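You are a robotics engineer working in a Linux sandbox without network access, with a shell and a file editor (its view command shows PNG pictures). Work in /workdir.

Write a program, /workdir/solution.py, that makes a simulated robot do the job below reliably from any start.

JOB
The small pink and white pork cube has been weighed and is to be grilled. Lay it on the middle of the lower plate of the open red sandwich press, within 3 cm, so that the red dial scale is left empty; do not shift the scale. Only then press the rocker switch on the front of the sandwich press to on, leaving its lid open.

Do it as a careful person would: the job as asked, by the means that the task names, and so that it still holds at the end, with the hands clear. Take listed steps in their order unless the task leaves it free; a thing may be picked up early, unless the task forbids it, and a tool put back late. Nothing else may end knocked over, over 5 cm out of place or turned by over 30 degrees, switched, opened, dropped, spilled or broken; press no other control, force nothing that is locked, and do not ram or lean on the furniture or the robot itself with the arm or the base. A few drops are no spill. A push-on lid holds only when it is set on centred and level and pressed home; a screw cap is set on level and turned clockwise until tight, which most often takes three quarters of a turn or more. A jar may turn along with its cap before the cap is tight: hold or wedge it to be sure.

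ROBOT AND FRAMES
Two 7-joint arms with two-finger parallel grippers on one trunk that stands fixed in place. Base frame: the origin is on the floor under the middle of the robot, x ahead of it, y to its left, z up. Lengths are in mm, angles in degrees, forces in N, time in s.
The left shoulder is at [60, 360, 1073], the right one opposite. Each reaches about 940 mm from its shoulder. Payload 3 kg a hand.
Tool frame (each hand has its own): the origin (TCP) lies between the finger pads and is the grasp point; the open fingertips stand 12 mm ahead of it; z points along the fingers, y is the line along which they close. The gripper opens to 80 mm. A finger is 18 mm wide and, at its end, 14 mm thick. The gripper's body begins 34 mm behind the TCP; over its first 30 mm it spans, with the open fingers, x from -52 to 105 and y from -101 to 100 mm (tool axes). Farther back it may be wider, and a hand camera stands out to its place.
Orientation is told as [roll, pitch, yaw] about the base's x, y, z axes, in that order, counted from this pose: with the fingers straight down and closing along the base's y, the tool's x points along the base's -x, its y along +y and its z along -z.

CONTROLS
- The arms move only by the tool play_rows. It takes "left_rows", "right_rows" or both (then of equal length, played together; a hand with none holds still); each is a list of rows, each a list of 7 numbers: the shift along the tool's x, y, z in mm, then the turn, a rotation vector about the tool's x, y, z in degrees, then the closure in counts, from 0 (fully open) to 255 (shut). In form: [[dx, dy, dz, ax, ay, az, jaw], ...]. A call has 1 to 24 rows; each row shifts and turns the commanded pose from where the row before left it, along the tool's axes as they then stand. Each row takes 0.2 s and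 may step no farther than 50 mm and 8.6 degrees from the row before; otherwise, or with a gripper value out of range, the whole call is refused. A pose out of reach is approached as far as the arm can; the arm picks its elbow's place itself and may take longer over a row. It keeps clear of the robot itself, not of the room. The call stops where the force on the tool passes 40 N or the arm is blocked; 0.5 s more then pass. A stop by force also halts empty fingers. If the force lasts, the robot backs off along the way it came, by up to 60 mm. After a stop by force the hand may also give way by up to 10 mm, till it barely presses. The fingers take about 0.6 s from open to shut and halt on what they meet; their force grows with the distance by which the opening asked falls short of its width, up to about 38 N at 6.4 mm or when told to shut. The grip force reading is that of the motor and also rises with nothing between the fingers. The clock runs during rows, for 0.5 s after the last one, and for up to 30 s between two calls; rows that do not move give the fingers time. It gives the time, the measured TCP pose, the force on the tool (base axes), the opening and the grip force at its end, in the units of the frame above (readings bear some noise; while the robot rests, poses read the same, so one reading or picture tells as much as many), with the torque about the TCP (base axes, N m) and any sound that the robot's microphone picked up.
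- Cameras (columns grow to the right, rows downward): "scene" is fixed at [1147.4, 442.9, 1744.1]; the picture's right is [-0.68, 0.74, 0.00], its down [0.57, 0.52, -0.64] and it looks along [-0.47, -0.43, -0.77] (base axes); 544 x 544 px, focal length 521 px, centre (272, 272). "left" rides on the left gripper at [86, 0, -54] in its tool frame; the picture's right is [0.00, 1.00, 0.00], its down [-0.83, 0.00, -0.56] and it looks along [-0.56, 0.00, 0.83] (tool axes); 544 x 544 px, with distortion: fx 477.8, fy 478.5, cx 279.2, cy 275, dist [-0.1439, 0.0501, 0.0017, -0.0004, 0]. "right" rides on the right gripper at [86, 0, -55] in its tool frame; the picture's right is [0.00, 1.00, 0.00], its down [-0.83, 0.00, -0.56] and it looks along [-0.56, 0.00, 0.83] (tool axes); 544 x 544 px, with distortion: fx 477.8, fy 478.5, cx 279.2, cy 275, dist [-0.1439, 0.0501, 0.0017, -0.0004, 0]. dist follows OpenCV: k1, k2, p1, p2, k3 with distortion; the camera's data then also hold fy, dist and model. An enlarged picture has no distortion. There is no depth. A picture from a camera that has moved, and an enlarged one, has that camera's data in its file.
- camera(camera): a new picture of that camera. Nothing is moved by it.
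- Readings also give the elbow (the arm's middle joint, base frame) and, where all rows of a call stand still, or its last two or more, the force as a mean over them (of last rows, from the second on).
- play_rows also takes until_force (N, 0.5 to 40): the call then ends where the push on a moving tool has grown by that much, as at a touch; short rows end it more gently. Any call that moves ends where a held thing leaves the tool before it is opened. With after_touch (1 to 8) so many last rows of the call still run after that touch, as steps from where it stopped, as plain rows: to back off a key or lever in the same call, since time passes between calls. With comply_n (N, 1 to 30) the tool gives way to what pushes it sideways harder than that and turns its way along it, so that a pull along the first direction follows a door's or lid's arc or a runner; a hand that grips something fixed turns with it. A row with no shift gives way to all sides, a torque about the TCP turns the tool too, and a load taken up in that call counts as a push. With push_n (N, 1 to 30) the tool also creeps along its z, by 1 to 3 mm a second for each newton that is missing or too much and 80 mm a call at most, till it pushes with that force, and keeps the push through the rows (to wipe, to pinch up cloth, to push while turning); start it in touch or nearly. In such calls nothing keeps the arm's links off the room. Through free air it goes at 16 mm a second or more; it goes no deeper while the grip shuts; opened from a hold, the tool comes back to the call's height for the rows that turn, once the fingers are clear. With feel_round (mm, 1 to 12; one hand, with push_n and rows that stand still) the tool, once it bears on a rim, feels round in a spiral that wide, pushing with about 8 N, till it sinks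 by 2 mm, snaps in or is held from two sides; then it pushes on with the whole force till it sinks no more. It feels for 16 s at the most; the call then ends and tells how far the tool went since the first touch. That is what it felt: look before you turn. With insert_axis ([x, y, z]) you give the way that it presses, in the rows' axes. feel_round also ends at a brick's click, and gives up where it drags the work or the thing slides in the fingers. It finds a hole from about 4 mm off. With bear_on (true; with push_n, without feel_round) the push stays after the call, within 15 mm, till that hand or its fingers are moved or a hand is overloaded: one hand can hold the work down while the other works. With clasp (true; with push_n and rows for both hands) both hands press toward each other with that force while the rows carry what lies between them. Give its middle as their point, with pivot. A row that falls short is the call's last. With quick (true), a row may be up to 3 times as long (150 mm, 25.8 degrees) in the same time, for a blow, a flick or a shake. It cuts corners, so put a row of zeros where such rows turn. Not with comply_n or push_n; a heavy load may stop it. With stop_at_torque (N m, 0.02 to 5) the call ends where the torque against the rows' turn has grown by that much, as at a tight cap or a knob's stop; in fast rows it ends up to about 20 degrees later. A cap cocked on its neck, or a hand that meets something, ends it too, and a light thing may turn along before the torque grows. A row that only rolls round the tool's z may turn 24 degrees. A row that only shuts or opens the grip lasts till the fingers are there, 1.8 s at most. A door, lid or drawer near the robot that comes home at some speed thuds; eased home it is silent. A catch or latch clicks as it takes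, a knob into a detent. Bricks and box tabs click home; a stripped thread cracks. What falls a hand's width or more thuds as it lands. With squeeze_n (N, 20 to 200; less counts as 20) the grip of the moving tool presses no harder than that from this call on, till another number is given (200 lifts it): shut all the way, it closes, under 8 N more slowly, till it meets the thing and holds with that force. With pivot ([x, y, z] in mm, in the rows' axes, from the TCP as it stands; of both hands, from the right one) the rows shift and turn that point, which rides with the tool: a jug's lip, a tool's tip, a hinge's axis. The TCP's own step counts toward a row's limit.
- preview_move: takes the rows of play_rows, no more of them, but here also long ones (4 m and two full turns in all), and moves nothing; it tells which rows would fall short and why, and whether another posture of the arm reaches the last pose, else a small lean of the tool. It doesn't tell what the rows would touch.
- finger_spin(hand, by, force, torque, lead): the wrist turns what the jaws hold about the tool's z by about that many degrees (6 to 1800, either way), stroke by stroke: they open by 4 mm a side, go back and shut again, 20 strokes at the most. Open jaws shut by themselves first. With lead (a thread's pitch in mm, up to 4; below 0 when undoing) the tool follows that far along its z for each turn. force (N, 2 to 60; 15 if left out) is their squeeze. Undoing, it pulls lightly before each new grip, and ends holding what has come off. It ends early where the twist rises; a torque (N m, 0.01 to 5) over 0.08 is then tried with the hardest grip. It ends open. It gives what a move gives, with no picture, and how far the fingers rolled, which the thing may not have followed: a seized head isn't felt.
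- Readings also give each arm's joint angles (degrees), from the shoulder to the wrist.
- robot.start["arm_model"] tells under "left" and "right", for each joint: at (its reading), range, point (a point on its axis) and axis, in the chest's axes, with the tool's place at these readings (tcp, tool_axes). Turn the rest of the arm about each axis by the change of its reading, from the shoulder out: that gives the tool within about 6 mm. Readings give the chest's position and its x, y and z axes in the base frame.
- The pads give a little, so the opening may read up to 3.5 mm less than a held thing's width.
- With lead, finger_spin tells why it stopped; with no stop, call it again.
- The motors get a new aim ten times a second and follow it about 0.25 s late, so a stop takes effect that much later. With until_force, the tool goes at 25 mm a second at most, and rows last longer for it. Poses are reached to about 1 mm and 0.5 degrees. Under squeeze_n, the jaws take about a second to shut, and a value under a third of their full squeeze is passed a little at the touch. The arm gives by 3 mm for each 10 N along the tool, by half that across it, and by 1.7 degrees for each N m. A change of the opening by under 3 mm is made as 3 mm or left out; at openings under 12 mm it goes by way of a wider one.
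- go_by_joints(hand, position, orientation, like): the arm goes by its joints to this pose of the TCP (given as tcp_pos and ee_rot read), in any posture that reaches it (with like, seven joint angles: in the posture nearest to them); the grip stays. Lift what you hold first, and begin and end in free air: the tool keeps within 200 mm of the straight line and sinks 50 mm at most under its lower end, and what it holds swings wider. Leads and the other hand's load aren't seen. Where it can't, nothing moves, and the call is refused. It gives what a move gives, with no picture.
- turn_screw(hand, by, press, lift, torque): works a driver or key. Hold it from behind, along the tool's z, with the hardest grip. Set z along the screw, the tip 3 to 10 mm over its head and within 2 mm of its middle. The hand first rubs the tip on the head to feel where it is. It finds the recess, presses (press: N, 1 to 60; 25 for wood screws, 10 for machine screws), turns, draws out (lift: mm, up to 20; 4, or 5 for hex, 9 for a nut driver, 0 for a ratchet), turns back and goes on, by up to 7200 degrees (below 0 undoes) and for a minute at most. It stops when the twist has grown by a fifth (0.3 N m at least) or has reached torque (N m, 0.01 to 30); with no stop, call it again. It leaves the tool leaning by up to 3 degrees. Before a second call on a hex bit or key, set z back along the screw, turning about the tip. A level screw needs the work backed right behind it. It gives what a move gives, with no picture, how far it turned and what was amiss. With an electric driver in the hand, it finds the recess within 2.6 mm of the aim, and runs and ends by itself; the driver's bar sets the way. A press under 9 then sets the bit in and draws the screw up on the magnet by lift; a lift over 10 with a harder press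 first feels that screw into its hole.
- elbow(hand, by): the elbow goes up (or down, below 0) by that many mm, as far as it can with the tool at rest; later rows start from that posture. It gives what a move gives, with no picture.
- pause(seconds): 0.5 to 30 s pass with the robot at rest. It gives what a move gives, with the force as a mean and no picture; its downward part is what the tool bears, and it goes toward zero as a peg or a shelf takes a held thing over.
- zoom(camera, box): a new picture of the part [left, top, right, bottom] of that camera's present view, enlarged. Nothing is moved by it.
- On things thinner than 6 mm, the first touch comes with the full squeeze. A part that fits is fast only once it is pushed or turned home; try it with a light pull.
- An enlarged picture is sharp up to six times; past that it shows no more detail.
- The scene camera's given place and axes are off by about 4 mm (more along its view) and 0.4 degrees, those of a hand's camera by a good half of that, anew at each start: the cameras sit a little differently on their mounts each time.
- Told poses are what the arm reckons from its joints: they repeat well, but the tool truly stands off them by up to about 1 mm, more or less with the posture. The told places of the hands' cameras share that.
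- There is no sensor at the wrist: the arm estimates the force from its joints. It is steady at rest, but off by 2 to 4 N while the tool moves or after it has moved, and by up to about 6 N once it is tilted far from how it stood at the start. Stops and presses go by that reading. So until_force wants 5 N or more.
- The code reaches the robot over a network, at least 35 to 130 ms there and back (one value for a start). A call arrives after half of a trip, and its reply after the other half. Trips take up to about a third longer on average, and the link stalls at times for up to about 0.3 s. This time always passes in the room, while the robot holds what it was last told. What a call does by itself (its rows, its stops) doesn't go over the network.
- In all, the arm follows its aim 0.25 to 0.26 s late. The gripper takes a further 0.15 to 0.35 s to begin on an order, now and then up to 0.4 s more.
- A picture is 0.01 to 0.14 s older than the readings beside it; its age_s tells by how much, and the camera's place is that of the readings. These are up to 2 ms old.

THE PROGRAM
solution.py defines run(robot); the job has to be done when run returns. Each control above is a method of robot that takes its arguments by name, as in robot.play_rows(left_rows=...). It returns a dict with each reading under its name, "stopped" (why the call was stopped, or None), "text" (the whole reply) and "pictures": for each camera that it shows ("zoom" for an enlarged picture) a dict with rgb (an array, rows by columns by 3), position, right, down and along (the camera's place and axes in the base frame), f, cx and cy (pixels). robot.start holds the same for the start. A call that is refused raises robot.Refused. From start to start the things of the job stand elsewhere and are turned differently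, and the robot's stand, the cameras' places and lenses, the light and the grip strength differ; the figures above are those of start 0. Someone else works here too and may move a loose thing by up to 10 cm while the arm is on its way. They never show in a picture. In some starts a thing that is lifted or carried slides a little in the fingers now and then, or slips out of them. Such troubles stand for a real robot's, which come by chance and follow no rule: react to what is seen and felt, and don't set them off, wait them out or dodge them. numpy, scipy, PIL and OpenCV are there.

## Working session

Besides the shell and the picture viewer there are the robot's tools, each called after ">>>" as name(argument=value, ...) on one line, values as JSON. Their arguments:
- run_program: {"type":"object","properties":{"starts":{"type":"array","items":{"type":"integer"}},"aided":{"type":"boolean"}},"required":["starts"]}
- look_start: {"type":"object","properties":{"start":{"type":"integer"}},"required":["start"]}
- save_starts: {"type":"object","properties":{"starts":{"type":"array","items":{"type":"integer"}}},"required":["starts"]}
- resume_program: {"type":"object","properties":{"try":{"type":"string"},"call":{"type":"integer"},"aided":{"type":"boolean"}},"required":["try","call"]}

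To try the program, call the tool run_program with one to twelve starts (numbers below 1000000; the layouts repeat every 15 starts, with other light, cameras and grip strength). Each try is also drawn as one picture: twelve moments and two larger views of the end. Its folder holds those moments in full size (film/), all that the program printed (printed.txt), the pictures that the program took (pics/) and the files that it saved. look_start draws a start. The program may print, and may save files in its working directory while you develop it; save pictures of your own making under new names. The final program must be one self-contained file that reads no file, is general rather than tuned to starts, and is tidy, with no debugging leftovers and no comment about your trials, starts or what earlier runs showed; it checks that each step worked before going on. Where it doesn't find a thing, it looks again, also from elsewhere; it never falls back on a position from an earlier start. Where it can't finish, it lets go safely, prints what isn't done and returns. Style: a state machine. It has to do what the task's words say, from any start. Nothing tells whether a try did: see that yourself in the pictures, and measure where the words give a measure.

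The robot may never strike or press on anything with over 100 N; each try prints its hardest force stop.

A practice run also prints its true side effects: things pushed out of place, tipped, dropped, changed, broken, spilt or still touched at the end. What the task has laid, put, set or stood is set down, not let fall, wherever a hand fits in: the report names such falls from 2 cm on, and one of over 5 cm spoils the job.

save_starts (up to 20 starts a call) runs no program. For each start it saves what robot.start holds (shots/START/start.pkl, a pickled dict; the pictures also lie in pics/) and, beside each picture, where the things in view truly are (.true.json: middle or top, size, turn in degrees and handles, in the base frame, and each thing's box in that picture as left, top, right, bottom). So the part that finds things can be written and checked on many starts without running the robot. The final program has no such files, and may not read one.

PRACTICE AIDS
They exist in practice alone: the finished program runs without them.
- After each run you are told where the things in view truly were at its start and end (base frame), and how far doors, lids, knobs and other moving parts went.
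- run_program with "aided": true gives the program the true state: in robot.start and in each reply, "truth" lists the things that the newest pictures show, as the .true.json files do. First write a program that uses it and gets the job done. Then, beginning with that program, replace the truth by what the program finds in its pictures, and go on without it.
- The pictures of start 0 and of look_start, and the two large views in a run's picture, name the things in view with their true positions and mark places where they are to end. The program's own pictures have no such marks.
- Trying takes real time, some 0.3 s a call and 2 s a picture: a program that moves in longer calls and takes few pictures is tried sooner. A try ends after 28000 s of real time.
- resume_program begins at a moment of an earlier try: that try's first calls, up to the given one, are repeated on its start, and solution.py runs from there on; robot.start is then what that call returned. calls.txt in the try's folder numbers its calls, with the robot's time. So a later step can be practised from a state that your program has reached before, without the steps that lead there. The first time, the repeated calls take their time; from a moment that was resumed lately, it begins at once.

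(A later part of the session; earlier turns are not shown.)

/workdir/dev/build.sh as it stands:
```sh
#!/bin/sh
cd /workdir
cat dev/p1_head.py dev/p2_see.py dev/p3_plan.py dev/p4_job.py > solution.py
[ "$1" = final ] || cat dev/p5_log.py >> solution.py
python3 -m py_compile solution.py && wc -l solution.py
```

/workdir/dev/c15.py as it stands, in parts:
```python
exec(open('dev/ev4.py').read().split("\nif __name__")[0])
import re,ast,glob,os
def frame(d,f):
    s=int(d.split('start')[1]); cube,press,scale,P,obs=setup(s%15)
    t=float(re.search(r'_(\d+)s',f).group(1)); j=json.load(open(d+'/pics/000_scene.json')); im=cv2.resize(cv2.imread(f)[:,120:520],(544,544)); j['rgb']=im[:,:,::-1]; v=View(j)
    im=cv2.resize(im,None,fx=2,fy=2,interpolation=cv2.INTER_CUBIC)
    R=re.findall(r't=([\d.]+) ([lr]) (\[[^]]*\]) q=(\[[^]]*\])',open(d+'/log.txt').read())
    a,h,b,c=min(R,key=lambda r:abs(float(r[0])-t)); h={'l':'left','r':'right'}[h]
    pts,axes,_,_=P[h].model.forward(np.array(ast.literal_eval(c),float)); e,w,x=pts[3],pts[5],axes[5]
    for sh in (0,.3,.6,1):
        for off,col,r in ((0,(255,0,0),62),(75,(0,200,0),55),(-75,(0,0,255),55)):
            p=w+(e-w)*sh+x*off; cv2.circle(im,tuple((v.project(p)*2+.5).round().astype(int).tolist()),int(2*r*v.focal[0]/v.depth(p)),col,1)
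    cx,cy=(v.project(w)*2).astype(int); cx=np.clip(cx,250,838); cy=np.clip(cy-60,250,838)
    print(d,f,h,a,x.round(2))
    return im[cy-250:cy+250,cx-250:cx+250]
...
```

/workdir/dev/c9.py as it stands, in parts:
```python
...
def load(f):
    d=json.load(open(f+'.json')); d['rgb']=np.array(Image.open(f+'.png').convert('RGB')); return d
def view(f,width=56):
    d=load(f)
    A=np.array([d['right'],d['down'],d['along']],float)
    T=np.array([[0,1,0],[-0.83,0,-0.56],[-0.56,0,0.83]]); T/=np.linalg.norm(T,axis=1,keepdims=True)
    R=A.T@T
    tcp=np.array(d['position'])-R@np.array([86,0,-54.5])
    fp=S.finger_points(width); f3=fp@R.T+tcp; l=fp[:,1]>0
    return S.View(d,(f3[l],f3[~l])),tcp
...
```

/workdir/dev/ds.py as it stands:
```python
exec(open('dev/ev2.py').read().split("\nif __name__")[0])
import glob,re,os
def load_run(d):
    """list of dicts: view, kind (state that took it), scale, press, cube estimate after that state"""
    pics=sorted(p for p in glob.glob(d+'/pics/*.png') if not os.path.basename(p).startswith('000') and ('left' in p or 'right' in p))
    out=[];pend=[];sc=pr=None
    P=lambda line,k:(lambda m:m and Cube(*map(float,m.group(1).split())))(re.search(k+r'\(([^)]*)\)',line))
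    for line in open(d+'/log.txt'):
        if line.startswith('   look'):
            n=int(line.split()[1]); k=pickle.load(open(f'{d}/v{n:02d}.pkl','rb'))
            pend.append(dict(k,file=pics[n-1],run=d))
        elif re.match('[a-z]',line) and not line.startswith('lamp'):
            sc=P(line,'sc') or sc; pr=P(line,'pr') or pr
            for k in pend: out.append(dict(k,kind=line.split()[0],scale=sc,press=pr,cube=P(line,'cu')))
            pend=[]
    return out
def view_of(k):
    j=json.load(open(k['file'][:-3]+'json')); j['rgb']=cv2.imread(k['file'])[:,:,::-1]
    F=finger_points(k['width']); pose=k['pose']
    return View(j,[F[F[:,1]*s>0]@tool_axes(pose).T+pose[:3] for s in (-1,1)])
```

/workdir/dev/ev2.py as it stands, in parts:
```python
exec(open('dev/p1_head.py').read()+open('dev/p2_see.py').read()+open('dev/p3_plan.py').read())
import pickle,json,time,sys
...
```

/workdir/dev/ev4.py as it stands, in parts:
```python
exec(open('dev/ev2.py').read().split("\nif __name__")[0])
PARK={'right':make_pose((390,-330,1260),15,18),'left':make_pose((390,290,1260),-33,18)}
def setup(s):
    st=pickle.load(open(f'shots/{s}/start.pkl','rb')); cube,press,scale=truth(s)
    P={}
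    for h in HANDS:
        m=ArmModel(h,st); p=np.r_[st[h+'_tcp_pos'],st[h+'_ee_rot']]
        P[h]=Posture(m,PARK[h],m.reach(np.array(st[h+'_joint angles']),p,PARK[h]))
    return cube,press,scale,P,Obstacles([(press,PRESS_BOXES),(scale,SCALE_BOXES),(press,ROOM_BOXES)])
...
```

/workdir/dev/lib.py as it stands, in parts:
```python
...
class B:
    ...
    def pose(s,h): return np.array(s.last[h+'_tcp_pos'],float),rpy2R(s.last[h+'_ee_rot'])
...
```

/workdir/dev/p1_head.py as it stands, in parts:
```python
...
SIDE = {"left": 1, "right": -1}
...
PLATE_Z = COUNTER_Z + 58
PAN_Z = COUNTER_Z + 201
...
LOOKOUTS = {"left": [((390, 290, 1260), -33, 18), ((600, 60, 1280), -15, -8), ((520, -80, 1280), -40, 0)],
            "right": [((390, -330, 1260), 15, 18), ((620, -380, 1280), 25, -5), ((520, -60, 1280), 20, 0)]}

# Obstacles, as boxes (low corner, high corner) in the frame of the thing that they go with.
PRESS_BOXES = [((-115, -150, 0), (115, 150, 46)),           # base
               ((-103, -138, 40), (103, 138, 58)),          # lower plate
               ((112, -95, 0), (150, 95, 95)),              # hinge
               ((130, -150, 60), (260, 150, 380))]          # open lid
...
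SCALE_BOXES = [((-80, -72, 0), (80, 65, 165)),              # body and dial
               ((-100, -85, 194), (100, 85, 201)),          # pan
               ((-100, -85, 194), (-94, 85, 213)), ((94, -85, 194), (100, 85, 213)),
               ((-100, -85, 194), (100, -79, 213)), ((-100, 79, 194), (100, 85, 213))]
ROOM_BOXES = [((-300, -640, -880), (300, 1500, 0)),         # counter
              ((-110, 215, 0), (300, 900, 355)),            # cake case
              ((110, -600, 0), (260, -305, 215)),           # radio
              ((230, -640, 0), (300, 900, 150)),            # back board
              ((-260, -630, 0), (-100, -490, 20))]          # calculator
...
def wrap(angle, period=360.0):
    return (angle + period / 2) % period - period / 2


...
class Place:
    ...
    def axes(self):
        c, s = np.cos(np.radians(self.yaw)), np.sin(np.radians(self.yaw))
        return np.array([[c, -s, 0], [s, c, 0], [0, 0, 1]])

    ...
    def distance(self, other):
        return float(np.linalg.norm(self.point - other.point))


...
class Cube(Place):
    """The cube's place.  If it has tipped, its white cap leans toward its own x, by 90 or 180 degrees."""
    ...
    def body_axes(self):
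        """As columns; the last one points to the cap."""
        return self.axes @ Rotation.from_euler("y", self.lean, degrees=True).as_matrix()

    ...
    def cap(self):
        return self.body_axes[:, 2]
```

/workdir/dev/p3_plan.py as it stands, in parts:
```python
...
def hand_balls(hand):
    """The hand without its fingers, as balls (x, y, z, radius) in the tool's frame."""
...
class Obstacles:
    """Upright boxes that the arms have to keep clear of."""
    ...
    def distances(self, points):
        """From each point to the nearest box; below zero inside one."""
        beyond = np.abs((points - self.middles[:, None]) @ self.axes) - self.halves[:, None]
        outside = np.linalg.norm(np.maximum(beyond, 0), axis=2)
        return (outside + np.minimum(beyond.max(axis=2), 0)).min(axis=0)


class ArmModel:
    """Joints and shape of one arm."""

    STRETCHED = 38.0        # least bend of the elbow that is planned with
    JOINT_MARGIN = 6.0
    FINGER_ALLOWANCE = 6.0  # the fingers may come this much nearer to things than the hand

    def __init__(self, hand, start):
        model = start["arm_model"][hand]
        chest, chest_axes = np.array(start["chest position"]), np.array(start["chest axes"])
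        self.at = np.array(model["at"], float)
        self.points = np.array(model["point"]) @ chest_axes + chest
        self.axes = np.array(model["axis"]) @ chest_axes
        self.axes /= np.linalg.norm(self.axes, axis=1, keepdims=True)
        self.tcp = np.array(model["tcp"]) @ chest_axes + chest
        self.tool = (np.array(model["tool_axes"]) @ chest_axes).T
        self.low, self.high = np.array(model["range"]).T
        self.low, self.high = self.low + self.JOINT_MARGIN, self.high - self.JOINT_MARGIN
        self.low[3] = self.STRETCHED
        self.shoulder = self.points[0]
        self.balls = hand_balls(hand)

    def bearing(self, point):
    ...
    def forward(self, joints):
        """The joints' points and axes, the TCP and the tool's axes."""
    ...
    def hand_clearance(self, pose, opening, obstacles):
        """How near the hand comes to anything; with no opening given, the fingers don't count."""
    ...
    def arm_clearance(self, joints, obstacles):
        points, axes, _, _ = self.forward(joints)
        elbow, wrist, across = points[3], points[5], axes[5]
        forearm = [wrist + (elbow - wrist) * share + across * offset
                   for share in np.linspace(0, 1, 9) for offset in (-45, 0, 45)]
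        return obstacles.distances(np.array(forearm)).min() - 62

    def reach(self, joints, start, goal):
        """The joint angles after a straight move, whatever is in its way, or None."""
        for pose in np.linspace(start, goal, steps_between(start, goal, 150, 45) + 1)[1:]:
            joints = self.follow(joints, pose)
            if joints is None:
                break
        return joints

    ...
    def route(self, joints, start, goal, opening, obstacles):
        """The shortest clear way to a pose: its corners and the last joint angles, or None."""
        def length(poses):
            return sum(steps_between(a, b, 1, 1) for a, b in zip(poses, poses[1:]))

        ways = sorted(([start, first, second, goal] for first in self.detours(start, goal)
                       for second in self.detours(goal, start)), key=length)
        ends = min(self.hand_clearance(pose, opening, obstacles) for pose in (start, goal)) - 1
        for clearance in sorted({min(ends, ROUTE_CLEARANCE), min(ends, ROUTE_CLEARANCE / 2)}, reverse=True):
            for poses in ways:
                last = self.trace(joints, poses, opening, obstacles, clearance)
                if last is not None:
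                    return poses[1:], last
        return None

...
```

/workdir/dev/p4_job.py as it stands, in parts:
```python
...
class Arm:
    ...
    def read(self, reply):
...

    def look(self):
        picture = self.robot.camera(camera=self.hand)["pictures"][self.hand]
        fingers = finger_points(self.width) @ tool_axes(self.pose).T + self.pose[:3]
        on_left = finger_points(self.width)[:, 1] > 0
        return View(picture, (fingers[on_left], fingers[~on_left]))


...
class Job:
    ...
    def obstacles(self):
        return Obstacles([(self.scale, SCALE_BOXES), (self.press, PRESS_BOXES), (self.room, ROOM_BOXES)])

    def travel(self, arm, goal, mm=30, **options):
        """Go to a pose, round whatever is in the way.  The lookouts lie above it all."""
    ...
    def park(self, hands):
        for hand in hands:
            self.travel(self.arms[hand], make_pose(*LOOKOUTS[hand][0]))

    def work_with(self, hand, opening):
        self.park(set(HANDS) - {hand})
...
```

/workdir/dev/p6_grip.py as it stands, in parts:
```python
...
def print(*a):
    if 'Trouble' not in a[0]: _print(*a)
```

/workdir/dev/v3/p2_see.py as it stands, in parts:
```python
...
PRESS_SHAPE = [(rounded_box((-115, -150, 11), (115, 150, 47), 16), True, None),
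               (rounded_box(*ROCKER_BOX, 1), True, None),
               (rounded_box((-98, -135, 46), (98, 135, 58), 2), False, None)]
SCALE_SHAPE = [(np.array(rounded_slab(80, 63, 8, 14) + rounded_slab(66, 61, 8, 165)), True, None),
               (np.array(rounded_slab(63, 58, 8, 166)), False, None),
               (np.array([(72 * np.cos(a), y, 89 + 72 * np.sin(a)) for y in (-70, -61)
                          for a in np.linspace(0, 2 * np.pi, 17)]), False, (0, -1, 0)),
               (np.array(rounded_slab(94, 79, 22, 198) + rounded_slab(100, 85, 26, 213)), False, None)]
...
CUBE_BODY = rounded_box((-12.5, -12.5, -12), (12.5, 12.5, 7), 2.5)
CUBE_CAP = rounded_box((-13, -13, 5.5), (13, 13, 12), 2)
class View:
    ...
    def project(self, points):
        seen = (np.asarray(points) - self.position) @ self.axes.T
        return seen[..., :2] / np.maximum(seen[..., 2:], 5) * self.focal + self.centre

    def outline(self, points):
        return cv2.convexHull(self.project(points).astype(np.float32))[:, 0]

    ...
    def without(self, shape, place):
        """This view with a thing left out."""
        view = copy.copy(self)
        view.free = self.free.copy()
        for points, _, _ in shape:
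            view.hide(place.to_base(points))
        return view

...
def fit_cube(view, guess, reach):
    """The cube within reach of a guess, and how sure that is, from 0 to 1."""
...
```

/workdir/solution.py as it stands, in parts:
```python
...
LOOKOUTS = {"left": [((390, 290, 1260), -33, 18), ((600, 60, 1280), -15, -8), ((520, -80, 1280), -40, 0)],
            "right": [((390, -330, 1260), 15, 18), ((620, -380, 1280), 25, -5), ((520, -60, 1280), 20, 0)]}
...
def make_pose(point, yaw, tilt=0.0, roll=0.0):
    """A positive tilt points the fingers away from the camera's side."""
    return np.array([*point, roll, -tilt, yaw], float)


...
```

View /workdir/dev/v.jpg

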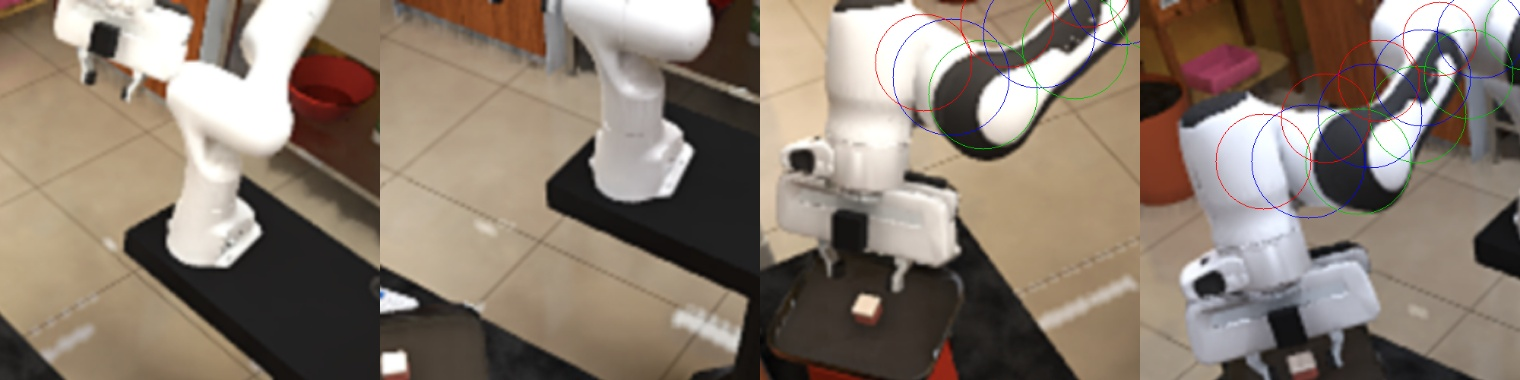

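```bash
cd /workdir; python3 - <<'E'
def sub(f,a,b):
    s=open(f).read(); assert s.count(a)==1,(f,a); open(f,'w').write(s.replace(a,b))
f='dev/p3_plan.py'
sub(f,"""        elbow, wrist, across = points[3], points[5], axes[5]
        forearm = [wrist + (elbow - wrist) * share + across * offset
                   for share in np.linspace(0, 1, 9) for offset in (-45, 0, 45)]
""","""        elbow, wrist, bulge = points[3], points[5], -self.side * axes[5]
        forearm = [wrist + (elbow - wrist) * share + bulge * offset
                   for share in np.linspace(0, 1, 9) for offset in (0, 38, 76)]
""")
sub(f,"""        self.balls = hand_balls(hand)
""","""        self.side, self.balls = SIDE[hand], hand_balls(hand)
""")
E
cat > dev/c16.py <<'E'
exec(open('dev/ev4.py').read().split("\nif __name__")[0])
import re,ast,glob
np.set_printoptions(suppress=True,precision=0,linewidth=200)
S={s:setup(s) for s in range(15)}
def swivel(m,q):
    p=m.forward(q)[0]; u=p[5]-p[1]; u/=np.linalg.norm(u); e=p[3]-p[1]; e-=u*(e@u)
    side=np.cross([0,0,1],u); side/=np.linalg.norm(side); up=np.cross(u,side)
    return np.degrees(np.arctan2(e@side*m.side,e@up))
out=[]
for d in sorted(sum((glob.glob('runs/'+a) for a in sys.argv[1:]),[])):
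    try: txt=open(d+'/log.txt').read()
    except Exception: continue
    s=int(d.split('start')[1])%15; cube,press,scale,P,obs=S[s]
    so=Obstacles([(scale,SCALE_BOXES),(press,PRESS_BOXES),(press,ROOM_BOXES)]); so.halves=so.halves-Obstacles.DOUBT
    sc=Obstacles([(scale,SCALE_BOXES)]); sc.halves=sc.halves-Obstacles.DOUBT
    best=None; parked={}
    for a,h,b,c in re.findall(r't=([\d.]+) ([lr]) (\[[^]]*\]) q=(\[[^]]*\])',txt):
        h={'l':'left','r':'right'}[h]; q=np.array(ast.literal_eval(c),float); p=np.array(ast.literal_eval(b)); m=P[h].model
        if np.linalg.norm(p[:3]-PARK[h][:3])<5: parked[h]=(q,p)
        cl=m.arm_clearance(q,so)
        if h in parked and (best is None or cl<best[0]):
            j=m.reach(*parked[h],p); j0=m.reach(P[h].joints,P[h].pose,p)
            best=(cl,d[5:],f'L{s}',h[0],p,'scale' if m.arm_clearance(q,sc)<cl+.1 else 'other',f'park {swivel(m,parked[h][0]):.0f} real {swivel(m,q):.0f}',
                  j is not None and f'pred {swivel(m,j):.0f} cl {m.arm_clearance(j,so):.0f}', j0 is not None and f'fresh {swivel(m,j0):.0f} cl {m.arm_clearance(j0,so):.0f}')
    if best: out.append(best)
out.sort(key=lambda r:r[0])
print(len(out),[round(r[0]) for r in out])
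for r in out[:20]: print(round(r[0]),*[str(x).replace('.','').replace('  ',' ') for x in r[1:]])
E
python3 dev/c16.py '0*'
```

```text
58 [-15, -11, 26, 28, 37, 44, 54, 56, 58, 63, 63, 63, 65, 65, 65, 66, 66, 66, 67, 68, 68, 68, 68, 70, 70, 71, 71, 72, 72, 74, 75, 76, 76, 82, 86, 86, 86, 87, 90, 91, 92, 92, 93, 93, 95, 95, 96, 96, 97, 98, 100, 100, 101, 101, 103, 103, 117, 182]
-15 023_start16 L1 l [755 78 910  0 -12  3] scale park -34 real -36 pred -36 cl -13 fresh 5 cl 44
-11 013_start121 L1 l [ 818 121 1013  -0  40 -113] scale park -27 real 33 pred 27 cl -3 fresh -5 cl -13
26 013_start4 L4 l [856 150 958  0 -20  5] scale park -47 real -47 pred -46 cl 24 fresh 5 cl 73
28 023_start21 L6 l [801 71 956  0 -20 -89] scale park -0 real 2 pred -1 cl 32 fresh -5 cl 31
37 022_start3 L3 l [752 78 907  0 -28  4] scale park -55 real -66 pred -60 cl 41 fresh 6 cl 100
44 015_start136 L1 l [755 77 909  0 -12  3] scale park 10 real 4 pred 3 cl 41 fresh 5 cl 44
54 009_start108 L3 r [ 742 -265 1101  -0  48  92] scale park 5 real -1 pred -2 cl 62 fresh -4 cl 61
56 013_start122 L2 l [810 254 998 -0 -10  1] other park -22 real 21 pred 21 cl 62 fresh 1 cl 80
58 011_start0 L0 l [ 821 206 1020  -0 -28 -52] other park -29 real 18 pred 20 cl 59 fresh -5 cl 75
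63 015_start127 L7 r [769 33 956  0 -20 -31] scale park 5 real 5 pred 18 cl 58 fresh 15 cl 59
63 009_start106 L1 l [752 73 911  0 -12  4] scale park -18 real 23 pred 25 cl 65 fresh 6 cl 43
63 012_start121 L1 l [754 76 909  0 -12  4] scale park -18 real 23 pred 25 cl 67 fresh 5 cl 44
65 015_start130 L10 l [698 76 909  0 -20  5] scale park -29 real -32 pred -30 cl 72 fresh 9 cl 121
65 011_start4 L4 l [ 889 191 958  -0  48 -192] other park 5 real 8 pred 6 cl 70 fresh 7 cl 69
65 014_start120 L0 l [ 844 191 1022  -0 -20 -53] other park 10 real -4 pred -10 cl 67 fresh -4 cl 63
66 015_start131 L11 l [ 822 168 1023  0 -20 -55] other park 11 real -3 pred -10 cl 77 fresh -6 cl 74
66 010_start124 L4 l [ 826 -111 1100  1  48 -218] scale park 6 real 16 pred 17 cl 64 fresh 20 cl 63
66 016_start7 L7 r [771 32 957  0 -20 -31] scale park 5 real 7 pred 19 cl 56 fresh 14 cl 58
67 014_start123 L3 r [822 30 967  0 48 147] scale park 9 real -14 pred -4 cl 60 fresh -2 cl 59
68 009_start112 L7 r [766 31 958  0 -20 -31] scale park 5 real 2 pred 19 cl 59 fresh 15 cl 61
```

```bash
cd /workdir; python3 - <<'E'
def sub(f,a,b):
    s=open(f).read(); assert s.count(a)==1,(f,a); open(f,'w').write(s.replace(a,b))
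f='dev/p3_plan.py'
sub(f,"""        return obstacles.distances(np.array(forearm)).min() - 62
""","""        return obstacles.distances(np.array(forearm)).min() - self.FOREARM_RADIUS
""")
sub(f,"""    FINGER_ALLOWANCE = 6.0 ""","""    FOREARM_RADIUS = 70.0   # with room to spare, as the arm picks its elbow's place itself
    FINGER_ALLOWANCE = 6.0 """)
sub(f,"""        ends = min(self.hand_clearance(pose, opening, obstacles) for pose in (start, goal)) - 1
""","""        ends = min(self.arm_clearance(joints, obstacles),
                   *(self.hand_clearance(pose, opening, obstacles) for pose in (start, goal))) - 1
""")
f='dev/p4_job.py'
sub(f,"""    def look(self):
""",'''    def raise_elbow(self):
        """Undo the sideways drift of the elbow that adds up over many moves."""
        self.read(self.robot.elbow(hand=self.hand, by=150))

    def look(self):
''')
sub(f,"""            self.travel(self.arms[hand], make_pose(*LOOKOUTS[hand][0]))
""","""            self.travel(self.arms[hand], make_pose(*LOOKOUTS[hand][0]))
            self.arms[hand].raise_elbow()
""")
E
sh dev/build.sh; cat >> solution.py <<'E'


def run(robot):
    for hand in ('left', 'left', 'right', 'right'):
        try:
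            r = robot.elbow(hand=hand, by=150); print(r['t'], r['stopped'], r[hand + '_elbow'], r[hand + '_joint angles'], r[hand + '_tcp_pos'], r['text'][:200].replace('\n', ' | '))
        except robot.Refused as e:
            print('refused', e)
E
grep -n " 11[0-3]\.[0-9] s" runs/023_start16/calls.txt
```

```text
1162 solution.py
50:50 112.8 s play_rows
51:51 112.9 s camera
52:52 113.0 s camera
```

>>> resume_program(try="runs/023_start16", call=50, aided=true)

```text
start 16: the program ran to its end; ended at 117 s after 4 calls; force stops 0; side effects: none; picture: runs/024_start16/film.png
truly, at the start (base frame, mm): pork cube middle [692.0, -161.0, 1093.0], turned -21.0 degrees; second sandwich press plate top [889.0, 140.0, 938.0], turned -90.0 degrees; sandwich press switch middle [769.0, 30.0, 908.0], turned to -7.0 degrees (shut -7.0, open 7.0); dial scale middle [694.0, -162.0, 962.0], turned 69.0 degrees; scale pan middle [692.0, -161.0, 1080.0], slid to 0.2 (shut -3.0, open 24.0); right cake case door middle [838.0, 520.0, 1060.0], slid to 0.0 (shut 0.0, open 240.0)
truly, at the end (base frame, mm): pork cube middle [891.0, 142.0, 950.0], turned -15.0 degrees; second sandwich press plate top [889.0, 140.0, 938.0], turned -90.0 degrees; sandwich press switch middle [769.0, 30.0, 908.0], turned to -7.0 degrees (shut -7.0, open 7.0); dial scale middle [694.0, -162.0, 962.0], turned 69.0 degrees; scale pan middle [692.0, -161.0, 1081.0], slid to 0.0 (shut -3.0, open 24.0)
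truly, parts that move: sandwich press switch turns from -7 (shut) to 7 (open) degrees: -7 at the start, -7 to -7 on the way, -7 at the end; scale pan slides from -3 (shut) to 24 (open) mm: 0.2 at the start, 0 to 0.2 on the way, 0 at the end; right cake case door slides from 0 (shut) to 240 (open) mm: 0 at the start, 0 to 0 on the way, 0 at the end; radio volume knob turns from 0 (shut) to 270 (open) degrees: 0 at the start, 0 to 0 on the way, 0 at the end; game drawer slides from 0 (shut) to 370 (open) mm: 0 at the start, 0 to 0 on the way, 0 at the end; radio tuning knob turns from 0 (shut) to 270 (open) degrees: 0 at the start, 0 to 0 on the way, 0 at the end; battery drawer slides from 0 (shut) to 370 (open) mm: 0 at the start, 0 to 0 on the way, 0 at the end; sandwich press plate turns from 0 (shut) to 100 (open) degrees: 100 at the start, 100 to 100 on the way, 100 at the end
114.1 None [-128.0, 335.9, 1339.0] [-4.0, -49.8, 7.2, 137.4, 15.4, 77.0, -33.0] [391.4, 289.6, 1261.9] t: 114.1 | left_tcp_pos: [391.4, 289.6, 1261.9] | left_ee_rot: [-0.1, -18.0, -32.9] | left_wrist_force: [-0.9, 2.2, -1.0] | left_torque: [-0.35, -0.05, -0.02] | left_grip_width: 55.5 | left_gripper_force: 0.0 | lef
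115.0 None [-128.0, 335.9, 1339.0] [-4.1, -49.9, 7.3, 137.4, 15.4, 77.0, -33.0] [391.2, 289.5, 1262.0] t: 115.0 | left_tcp_pos: [391.2, 289.5, 1262.0] | left_ee_rot: [-0.1, -18.0, -32.9] | left_wrist_force: [-0.9, 2.0, -0.9] | left_torque: [-0.34, -0.04, -0.01] | left_grip_width: 55.5 | left_gripper_force: 0.1 | lef
116.0 None [-134.1, -398.1, 1332.9] [9.4, -51.7, -3.7, 139.6, -0.5, 74.2, -8.2] [390.1, -329.5, 1260.0] t: 116.0 | left_tcp_pos: [391.2, 289.5, 1262.0] | left_ee_rot: [-0.1, -18.0, -32.9] | left_wrist_force: [-0.9, 2.0, -0.9] | left_torque: [-0.33, -0.04, 0.0] | left_grip_width: 55.5 | left_gripper_force: 0.1 | left_
116.9 None [-134.1, -398.1, 1332.9] [9.4, -51.7, -3.7, 139.6, -0.5, 74.2, -8.2] [390.1, -329.5, 1260.0] t: 116.9 | left_tcp_pos: [391.2, 289.5, 1262.0] | left_ee_rot: [-0.1, -18.0, -32.9] | left_wrist_force: [-0.9, 2.0, -0.9] | left_torque: [-0.34, -0.03, -0.02] | left_grip_width: 55.5 | left_gripper_force: 0.0 | lef
```

```bash
cd /workdir; sh dev/build.sh; cat >> solution.py <<'E'


def run(robot):
    for hand in ('left', 'left', 'right', 'right'):
        try:
            p = make_pose(*LOOKOUTS[hand][0])
            r = robot.go_by_joints(hand=hand, position=p[:3].tolist(), orientation=p[3:].tolist(), like=[10, -50, 0, 138, 0, 75, -15])
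            print(r['t'], r['stopped'], r[hand + '_elbow'], r[hand + '_joint angles'], r[hand + '_tcp_pos'], r[hand + '_ee_rot'], r[hand + '_grip_width'])
        except robot.Refused as e:
            print('refused', e)
E
```

```text
1162 solution.py
```

>>> resume_program(try="runs/023_start16", call=50, aided=true)

```text
start 16: the program ran to its end; ended at 117 s after 4 calls; force stops 0; side effects: none; picture: runs/025_start16/film.png
truly, at the start (base frame, mm): pork cube middle [692.0, -161.0, 1093.0], turned -21.0 degrees; second sandwich press plate top [889.0, 140.0, 938.0], turned -90.0 degrees; sandwich press switch middle [769.0, 30.0, 908.0], turned to -7.0 degrees (shut -7.0, open 7.0); dial scale middle [694.0, -162.0, 962.0], turned 69.0 degrees; scale pan middle [692.0, -161.0, 1080.0], slid to 0.2 (shut -3.0, open 24.0); right cake case door middle [838.0, 520.0, 1060.0], slid to 0.0 (shut 0.0, open 240.0)
truly, at the end (base frame, mm): pork cube middle [891.0, 142.0, 950.0], turned -15.0 degrees; second sandwich press plate top [889.0, 140.0, 938.0], turned -90.0 degrees; sandwich press switch middle [769.0, 30.0, 908.0], turned to -7.0 degrees (shut -7.0, open 7.0); dial scale middle [694.0, -162.0, 962.0], turned 69.0 degrees; scale pan middle [692.0, -161.0, 1081.0], slid to 0.0 (shut -3.0, open 24.0)
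truly, parts that move: sandwich press switch turns from -7 (shut) to 7 (open) degrees: -7 at the start, -7 to -7 on the way, -7 at the end; scale pan slides from -3 (shut) to 24 (open) mm: 0.2 at the start, 0 to 0.2 on the way, 0 at the end; right cake case door slides from 0 (shut) to 240 (open) mm: 0 at the start, 0 to 0 on the way, 0 at the end
114.7 None [-121.0, 410.9, 1340.0] [14.1, -49.8, -3.9, 138.3, 3.8, 74.8, -22.2] [390.3, 290.2, 1260.4] [-0.1, -18.0, -32.9] 55.5
115.5 None [-121.0, 410.9, 1340.0] [14.1, -49.8, -3.9, 138.3, 3.9, 74.7, -22.3] [390.2, 290.1, 1260.5] [-0.2, -18.1, -32.9] 55.5
116.4 None [-134.8, -387.9, 1334.1] [7.2, -51.6, -2.4, 139.6, 1.0, 74.3, -9.7] [390.0, -330.0, 1260.0] [-0.1, -18.0, 15.0] 79.9
117.2 None [-134.8, -387.9, 1334.1] [7.2, -51.6, -2.4, 139.6, 1.0, 74.3, -9.7] [390.1, -330.0, 1260.0] [-0.1, -18.0, 15.0] 79.9
```

```bash
cd /workdir; python3 - <<'E'
def sub(f,a,b):
    s=open(f).read(); assert s.count(a)==1,(f,a); open(f,'w').write(s.replace(a,b))
f='dev/p4_job.py'
sub(f,'''    def raise_elbow(self):
        """Undo the sideways drift of the elbow that adds up over many moves."""
        self.read(self.robot.elbow(hand=self.hand, by=150))
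''','''    def centre_elbow(self):
        """Undo, while the hand waits, the sideways drift of the elbow that adds up over many moves."""
        if np.abs(self.joints - WAITING_JOINTS).max() > 12:
            with suppress(self.robot.Refused):
                self.read(self.robot.go_by_joints(hand=self.hand, position=self.pose[:3].tolist(),
                                                  orientation=self.pose[3:].tolist(), like=WAITING_JOINTS))
''')
sub(f,"raise_elbow()","centre_elbow()")
sub('dev/p1_head.py',"""((520, -60, 1280), 20, 0)]}
""","""((520, -60, 1280), 20, 0)]}
WAITING_JOINTS = [10, -50, 0, 138, 0, 75, -15]      # about those of either arm there, with its elbow upright
""")
E
sh dev/build.sh
cat > dev/c17.py <<'E'
exec(open('dev/ds.py').read())
WAYS=[(0, 0), (0, 90), (90, 90), (180, 90), (270, 90), (0, 180)]
def pix(view,cube):
    parts = [(CUBE_BODY, 1), (CUBE_CAP, 2)]
    if (view.position - cube.middle) @ cube.cap < CUBE_CAP[:, 2].min(): parts.reverse()
    canvas = np.zeros_like(view.free)
    for points, mark in parts:
        cv2.fillConvexPoly(canvas, (view.outline(points @ cube.body_axes.T + cube.middle) * 16).astype(np.int32), mark, shift=4)
    inside = (cv2.erode(canvas, None) > 0) & (view.free > 0)
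    rgb=view.rgb[inside]; cap=canvas[inside]==2; st=max(1,len(cap)//1500)
    return rgb[::st].astype(np.float16),cap[::st]
part=int(sys.argv[1]); out=[]
runs=sorted(sum((glob.glob('runs/'+a) for a in ('009*','01[0-6]*','02[23]*')),[]))[part::2]
for d in runs:
    try: L=load_run(d)
    except Exception: continue
    period=0; ref=None; first=True; count=0
    for k in L:
        if k['kind']=='grasp': period+=1; ref=None; first=False; count=0; continue
        if k['kind'] not in('survey','aim_at_cube') or k['cube'] is None: continue
        c=k['cube']
        if ref is not None and (c.distance(ref)>15 or abs(wrap(c.yaw-ref.yaw,90))>15): period+=1; ref=None; count=0
        if ref is None: ref=c
        if count>=7: continue
        v=view_of(k)
        if k['kind']=='survey':
            if c.z<PAN_Z: v=v.without(SCALE_SHAPE,k['scale'])
            if c.z<PLATE_Z: v=v.without(PRESS_SHAPE,k['press'])
            px=v.project(c.middle)
            if not (10<px[0]<534 and 10<px[1]<534) or not v.free[int(px[1]),int(px[0])]: continue
            c,s=fit_cube(v,c,6)
            if s<0.7 or c.distance(k['cube'])>14: continue
        count+=1
        yaw=ref.yaw+wrap(c.yaw-ref.yaw,90)
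        out.append(dict(run=d,period=period,first=first and '022' not in d,kind=k['kind'],file=k['file'],place=(c.x,c.y,c.z,yaw),px=[pix(v,Cube(*c.point,yaw+t,l)) for t,l in WAYS]))
pickle.dump(out,open(f'dev/lean{part}.pkl','wb')); print(len(out))
E
(python3 dev/c17.py 0 & python3 dev/c17.py 1; wait)
```

```text
1166 solution.py
458
477
```

```bash
cd /workdir; cat > dev/c18.py <<'E'
import pickle,numpy as np,collections,os
D=sum((pickle.load(open(f'dev/lean{i}.pkl','rb')) for i in (0,1)),[])
def old(rgb,cap):
    r,g,b=rgb.astype(float).T+1
    w=(g>.75*r)&(abs(b-g)<.3*g)&(r>100); p=(g>.3*r)&(g<.85*r)&(abs(b-g)<.2*r)&(r>45)
    return np.where(cap,w,np.maximum(p,.8*(r>250))).sum()/max(len(cap),1)
def soft(mid,w):
    def f(rgb,cap):
        r,g,b=rgb.astype(float).T+1
        x=np.clip((g/r-mid)/w,-1,1); return np.where(cap,x,-x).mean()/2 if len(cap) else 0
    return f
def rel(mid,w,k):
    def f(rgb,cap):
        r,g,b=rgb.astype(float).T+1
        if not len(cap): return 0
        q=g/r; m=mid+k*np.clip((r-150)/100,-1,1)
        x=np.clip((q-m)/w,-1,1); return np.where(cap,x,-x).mean()/2
    return f
M={'old':old,**{f's{m}/{w}':soft(m,w) for m in (.7,.74,.78) for w in (.06,.12)},**{f'r{m}/{k}':rel(m,.08,k) for m in (.7,.74) for k in (.04,.08)}}
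for d in D: d['sc']={n:np.array([f(*p) for p in d['px']]) for n,f in M.items()}
G=collections.defaultdict(list)
for d in D: G[d['run'],d['period']].append(d)
bias=np.array([1,0,0,0,0,0])
for g in G.values():
    tot=sum(d['sc']['old']+d['sc']['s0.74/0.12']+.1*bias for d in g); lab=0 if g[0]['first'] else tot.argmax()
    for d in g: d['lab']=lab; d['n']=len(g)
U=[d for d in D if d['n']>=2 or d['first']]
print(len(U),collections.Counter(d['lab'] for d in U))
for n in M:
    for b in (.05,):
        E=collections.Counter((d['kind'][:3],'up' if d['lab']==0 else 'tip') for d in U if (d['sc'][n]+b*bias).argmax()!=d['lab'])
        print(n,b,sum(E.values()),dict(E))
pickle.dump([{k:v for k,v in d.items() if k!='px'} for d in U],open('dev/lean_sc.pkl','wb'))
E
python3 dev/c18.py
```

```text
790 Counter({0: 708, np.int64(1): 65, np.int64(5): 11, np.int64(2): 6})
old 0.05 13 {('aim', 'up'): 1, ('sur', 'tip'): 4, ('aim', 'tip'): 8}
s0.7/0.06 0.05 25 {('sur', 'tip'): 21, ('aim', 'tip'): 4}
s0.7/0.12 0.05 23 {('sur', 'tip'): 19, ('aim', 'tip'): 4}
s0.74/0.06 0.05 15 {('sur', 'tip'): 13, ('aim', 'tip'): 2}
s0.74/0.12 0.05 10 {('sur', 'tip'): 8, ('aim', 'tip'): 2}
s0.78/0.06 0.05 8 {('sur', 'tip'): 4, ('aim', 'tip'): 4}
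s0.78/0.12 0.05 5 {('sur', 'tip'): 4, ('aim', 'tip'): 1}
r0.7/0.04 0.05 14 {('sur', 'tip'): 12, ('aim', 'tip'): 2}
r0.7/0.08 0.05 5 {('sur', 'tip'): 4, ('aim', 'tip'): 1}
r0.74/0.04 0.05 5 {('sur', 'tip'): 4, ('aim', 'tip'): 1}
r0.74/0.08 0.05 2 {('sur', 'tip'): 2}
```

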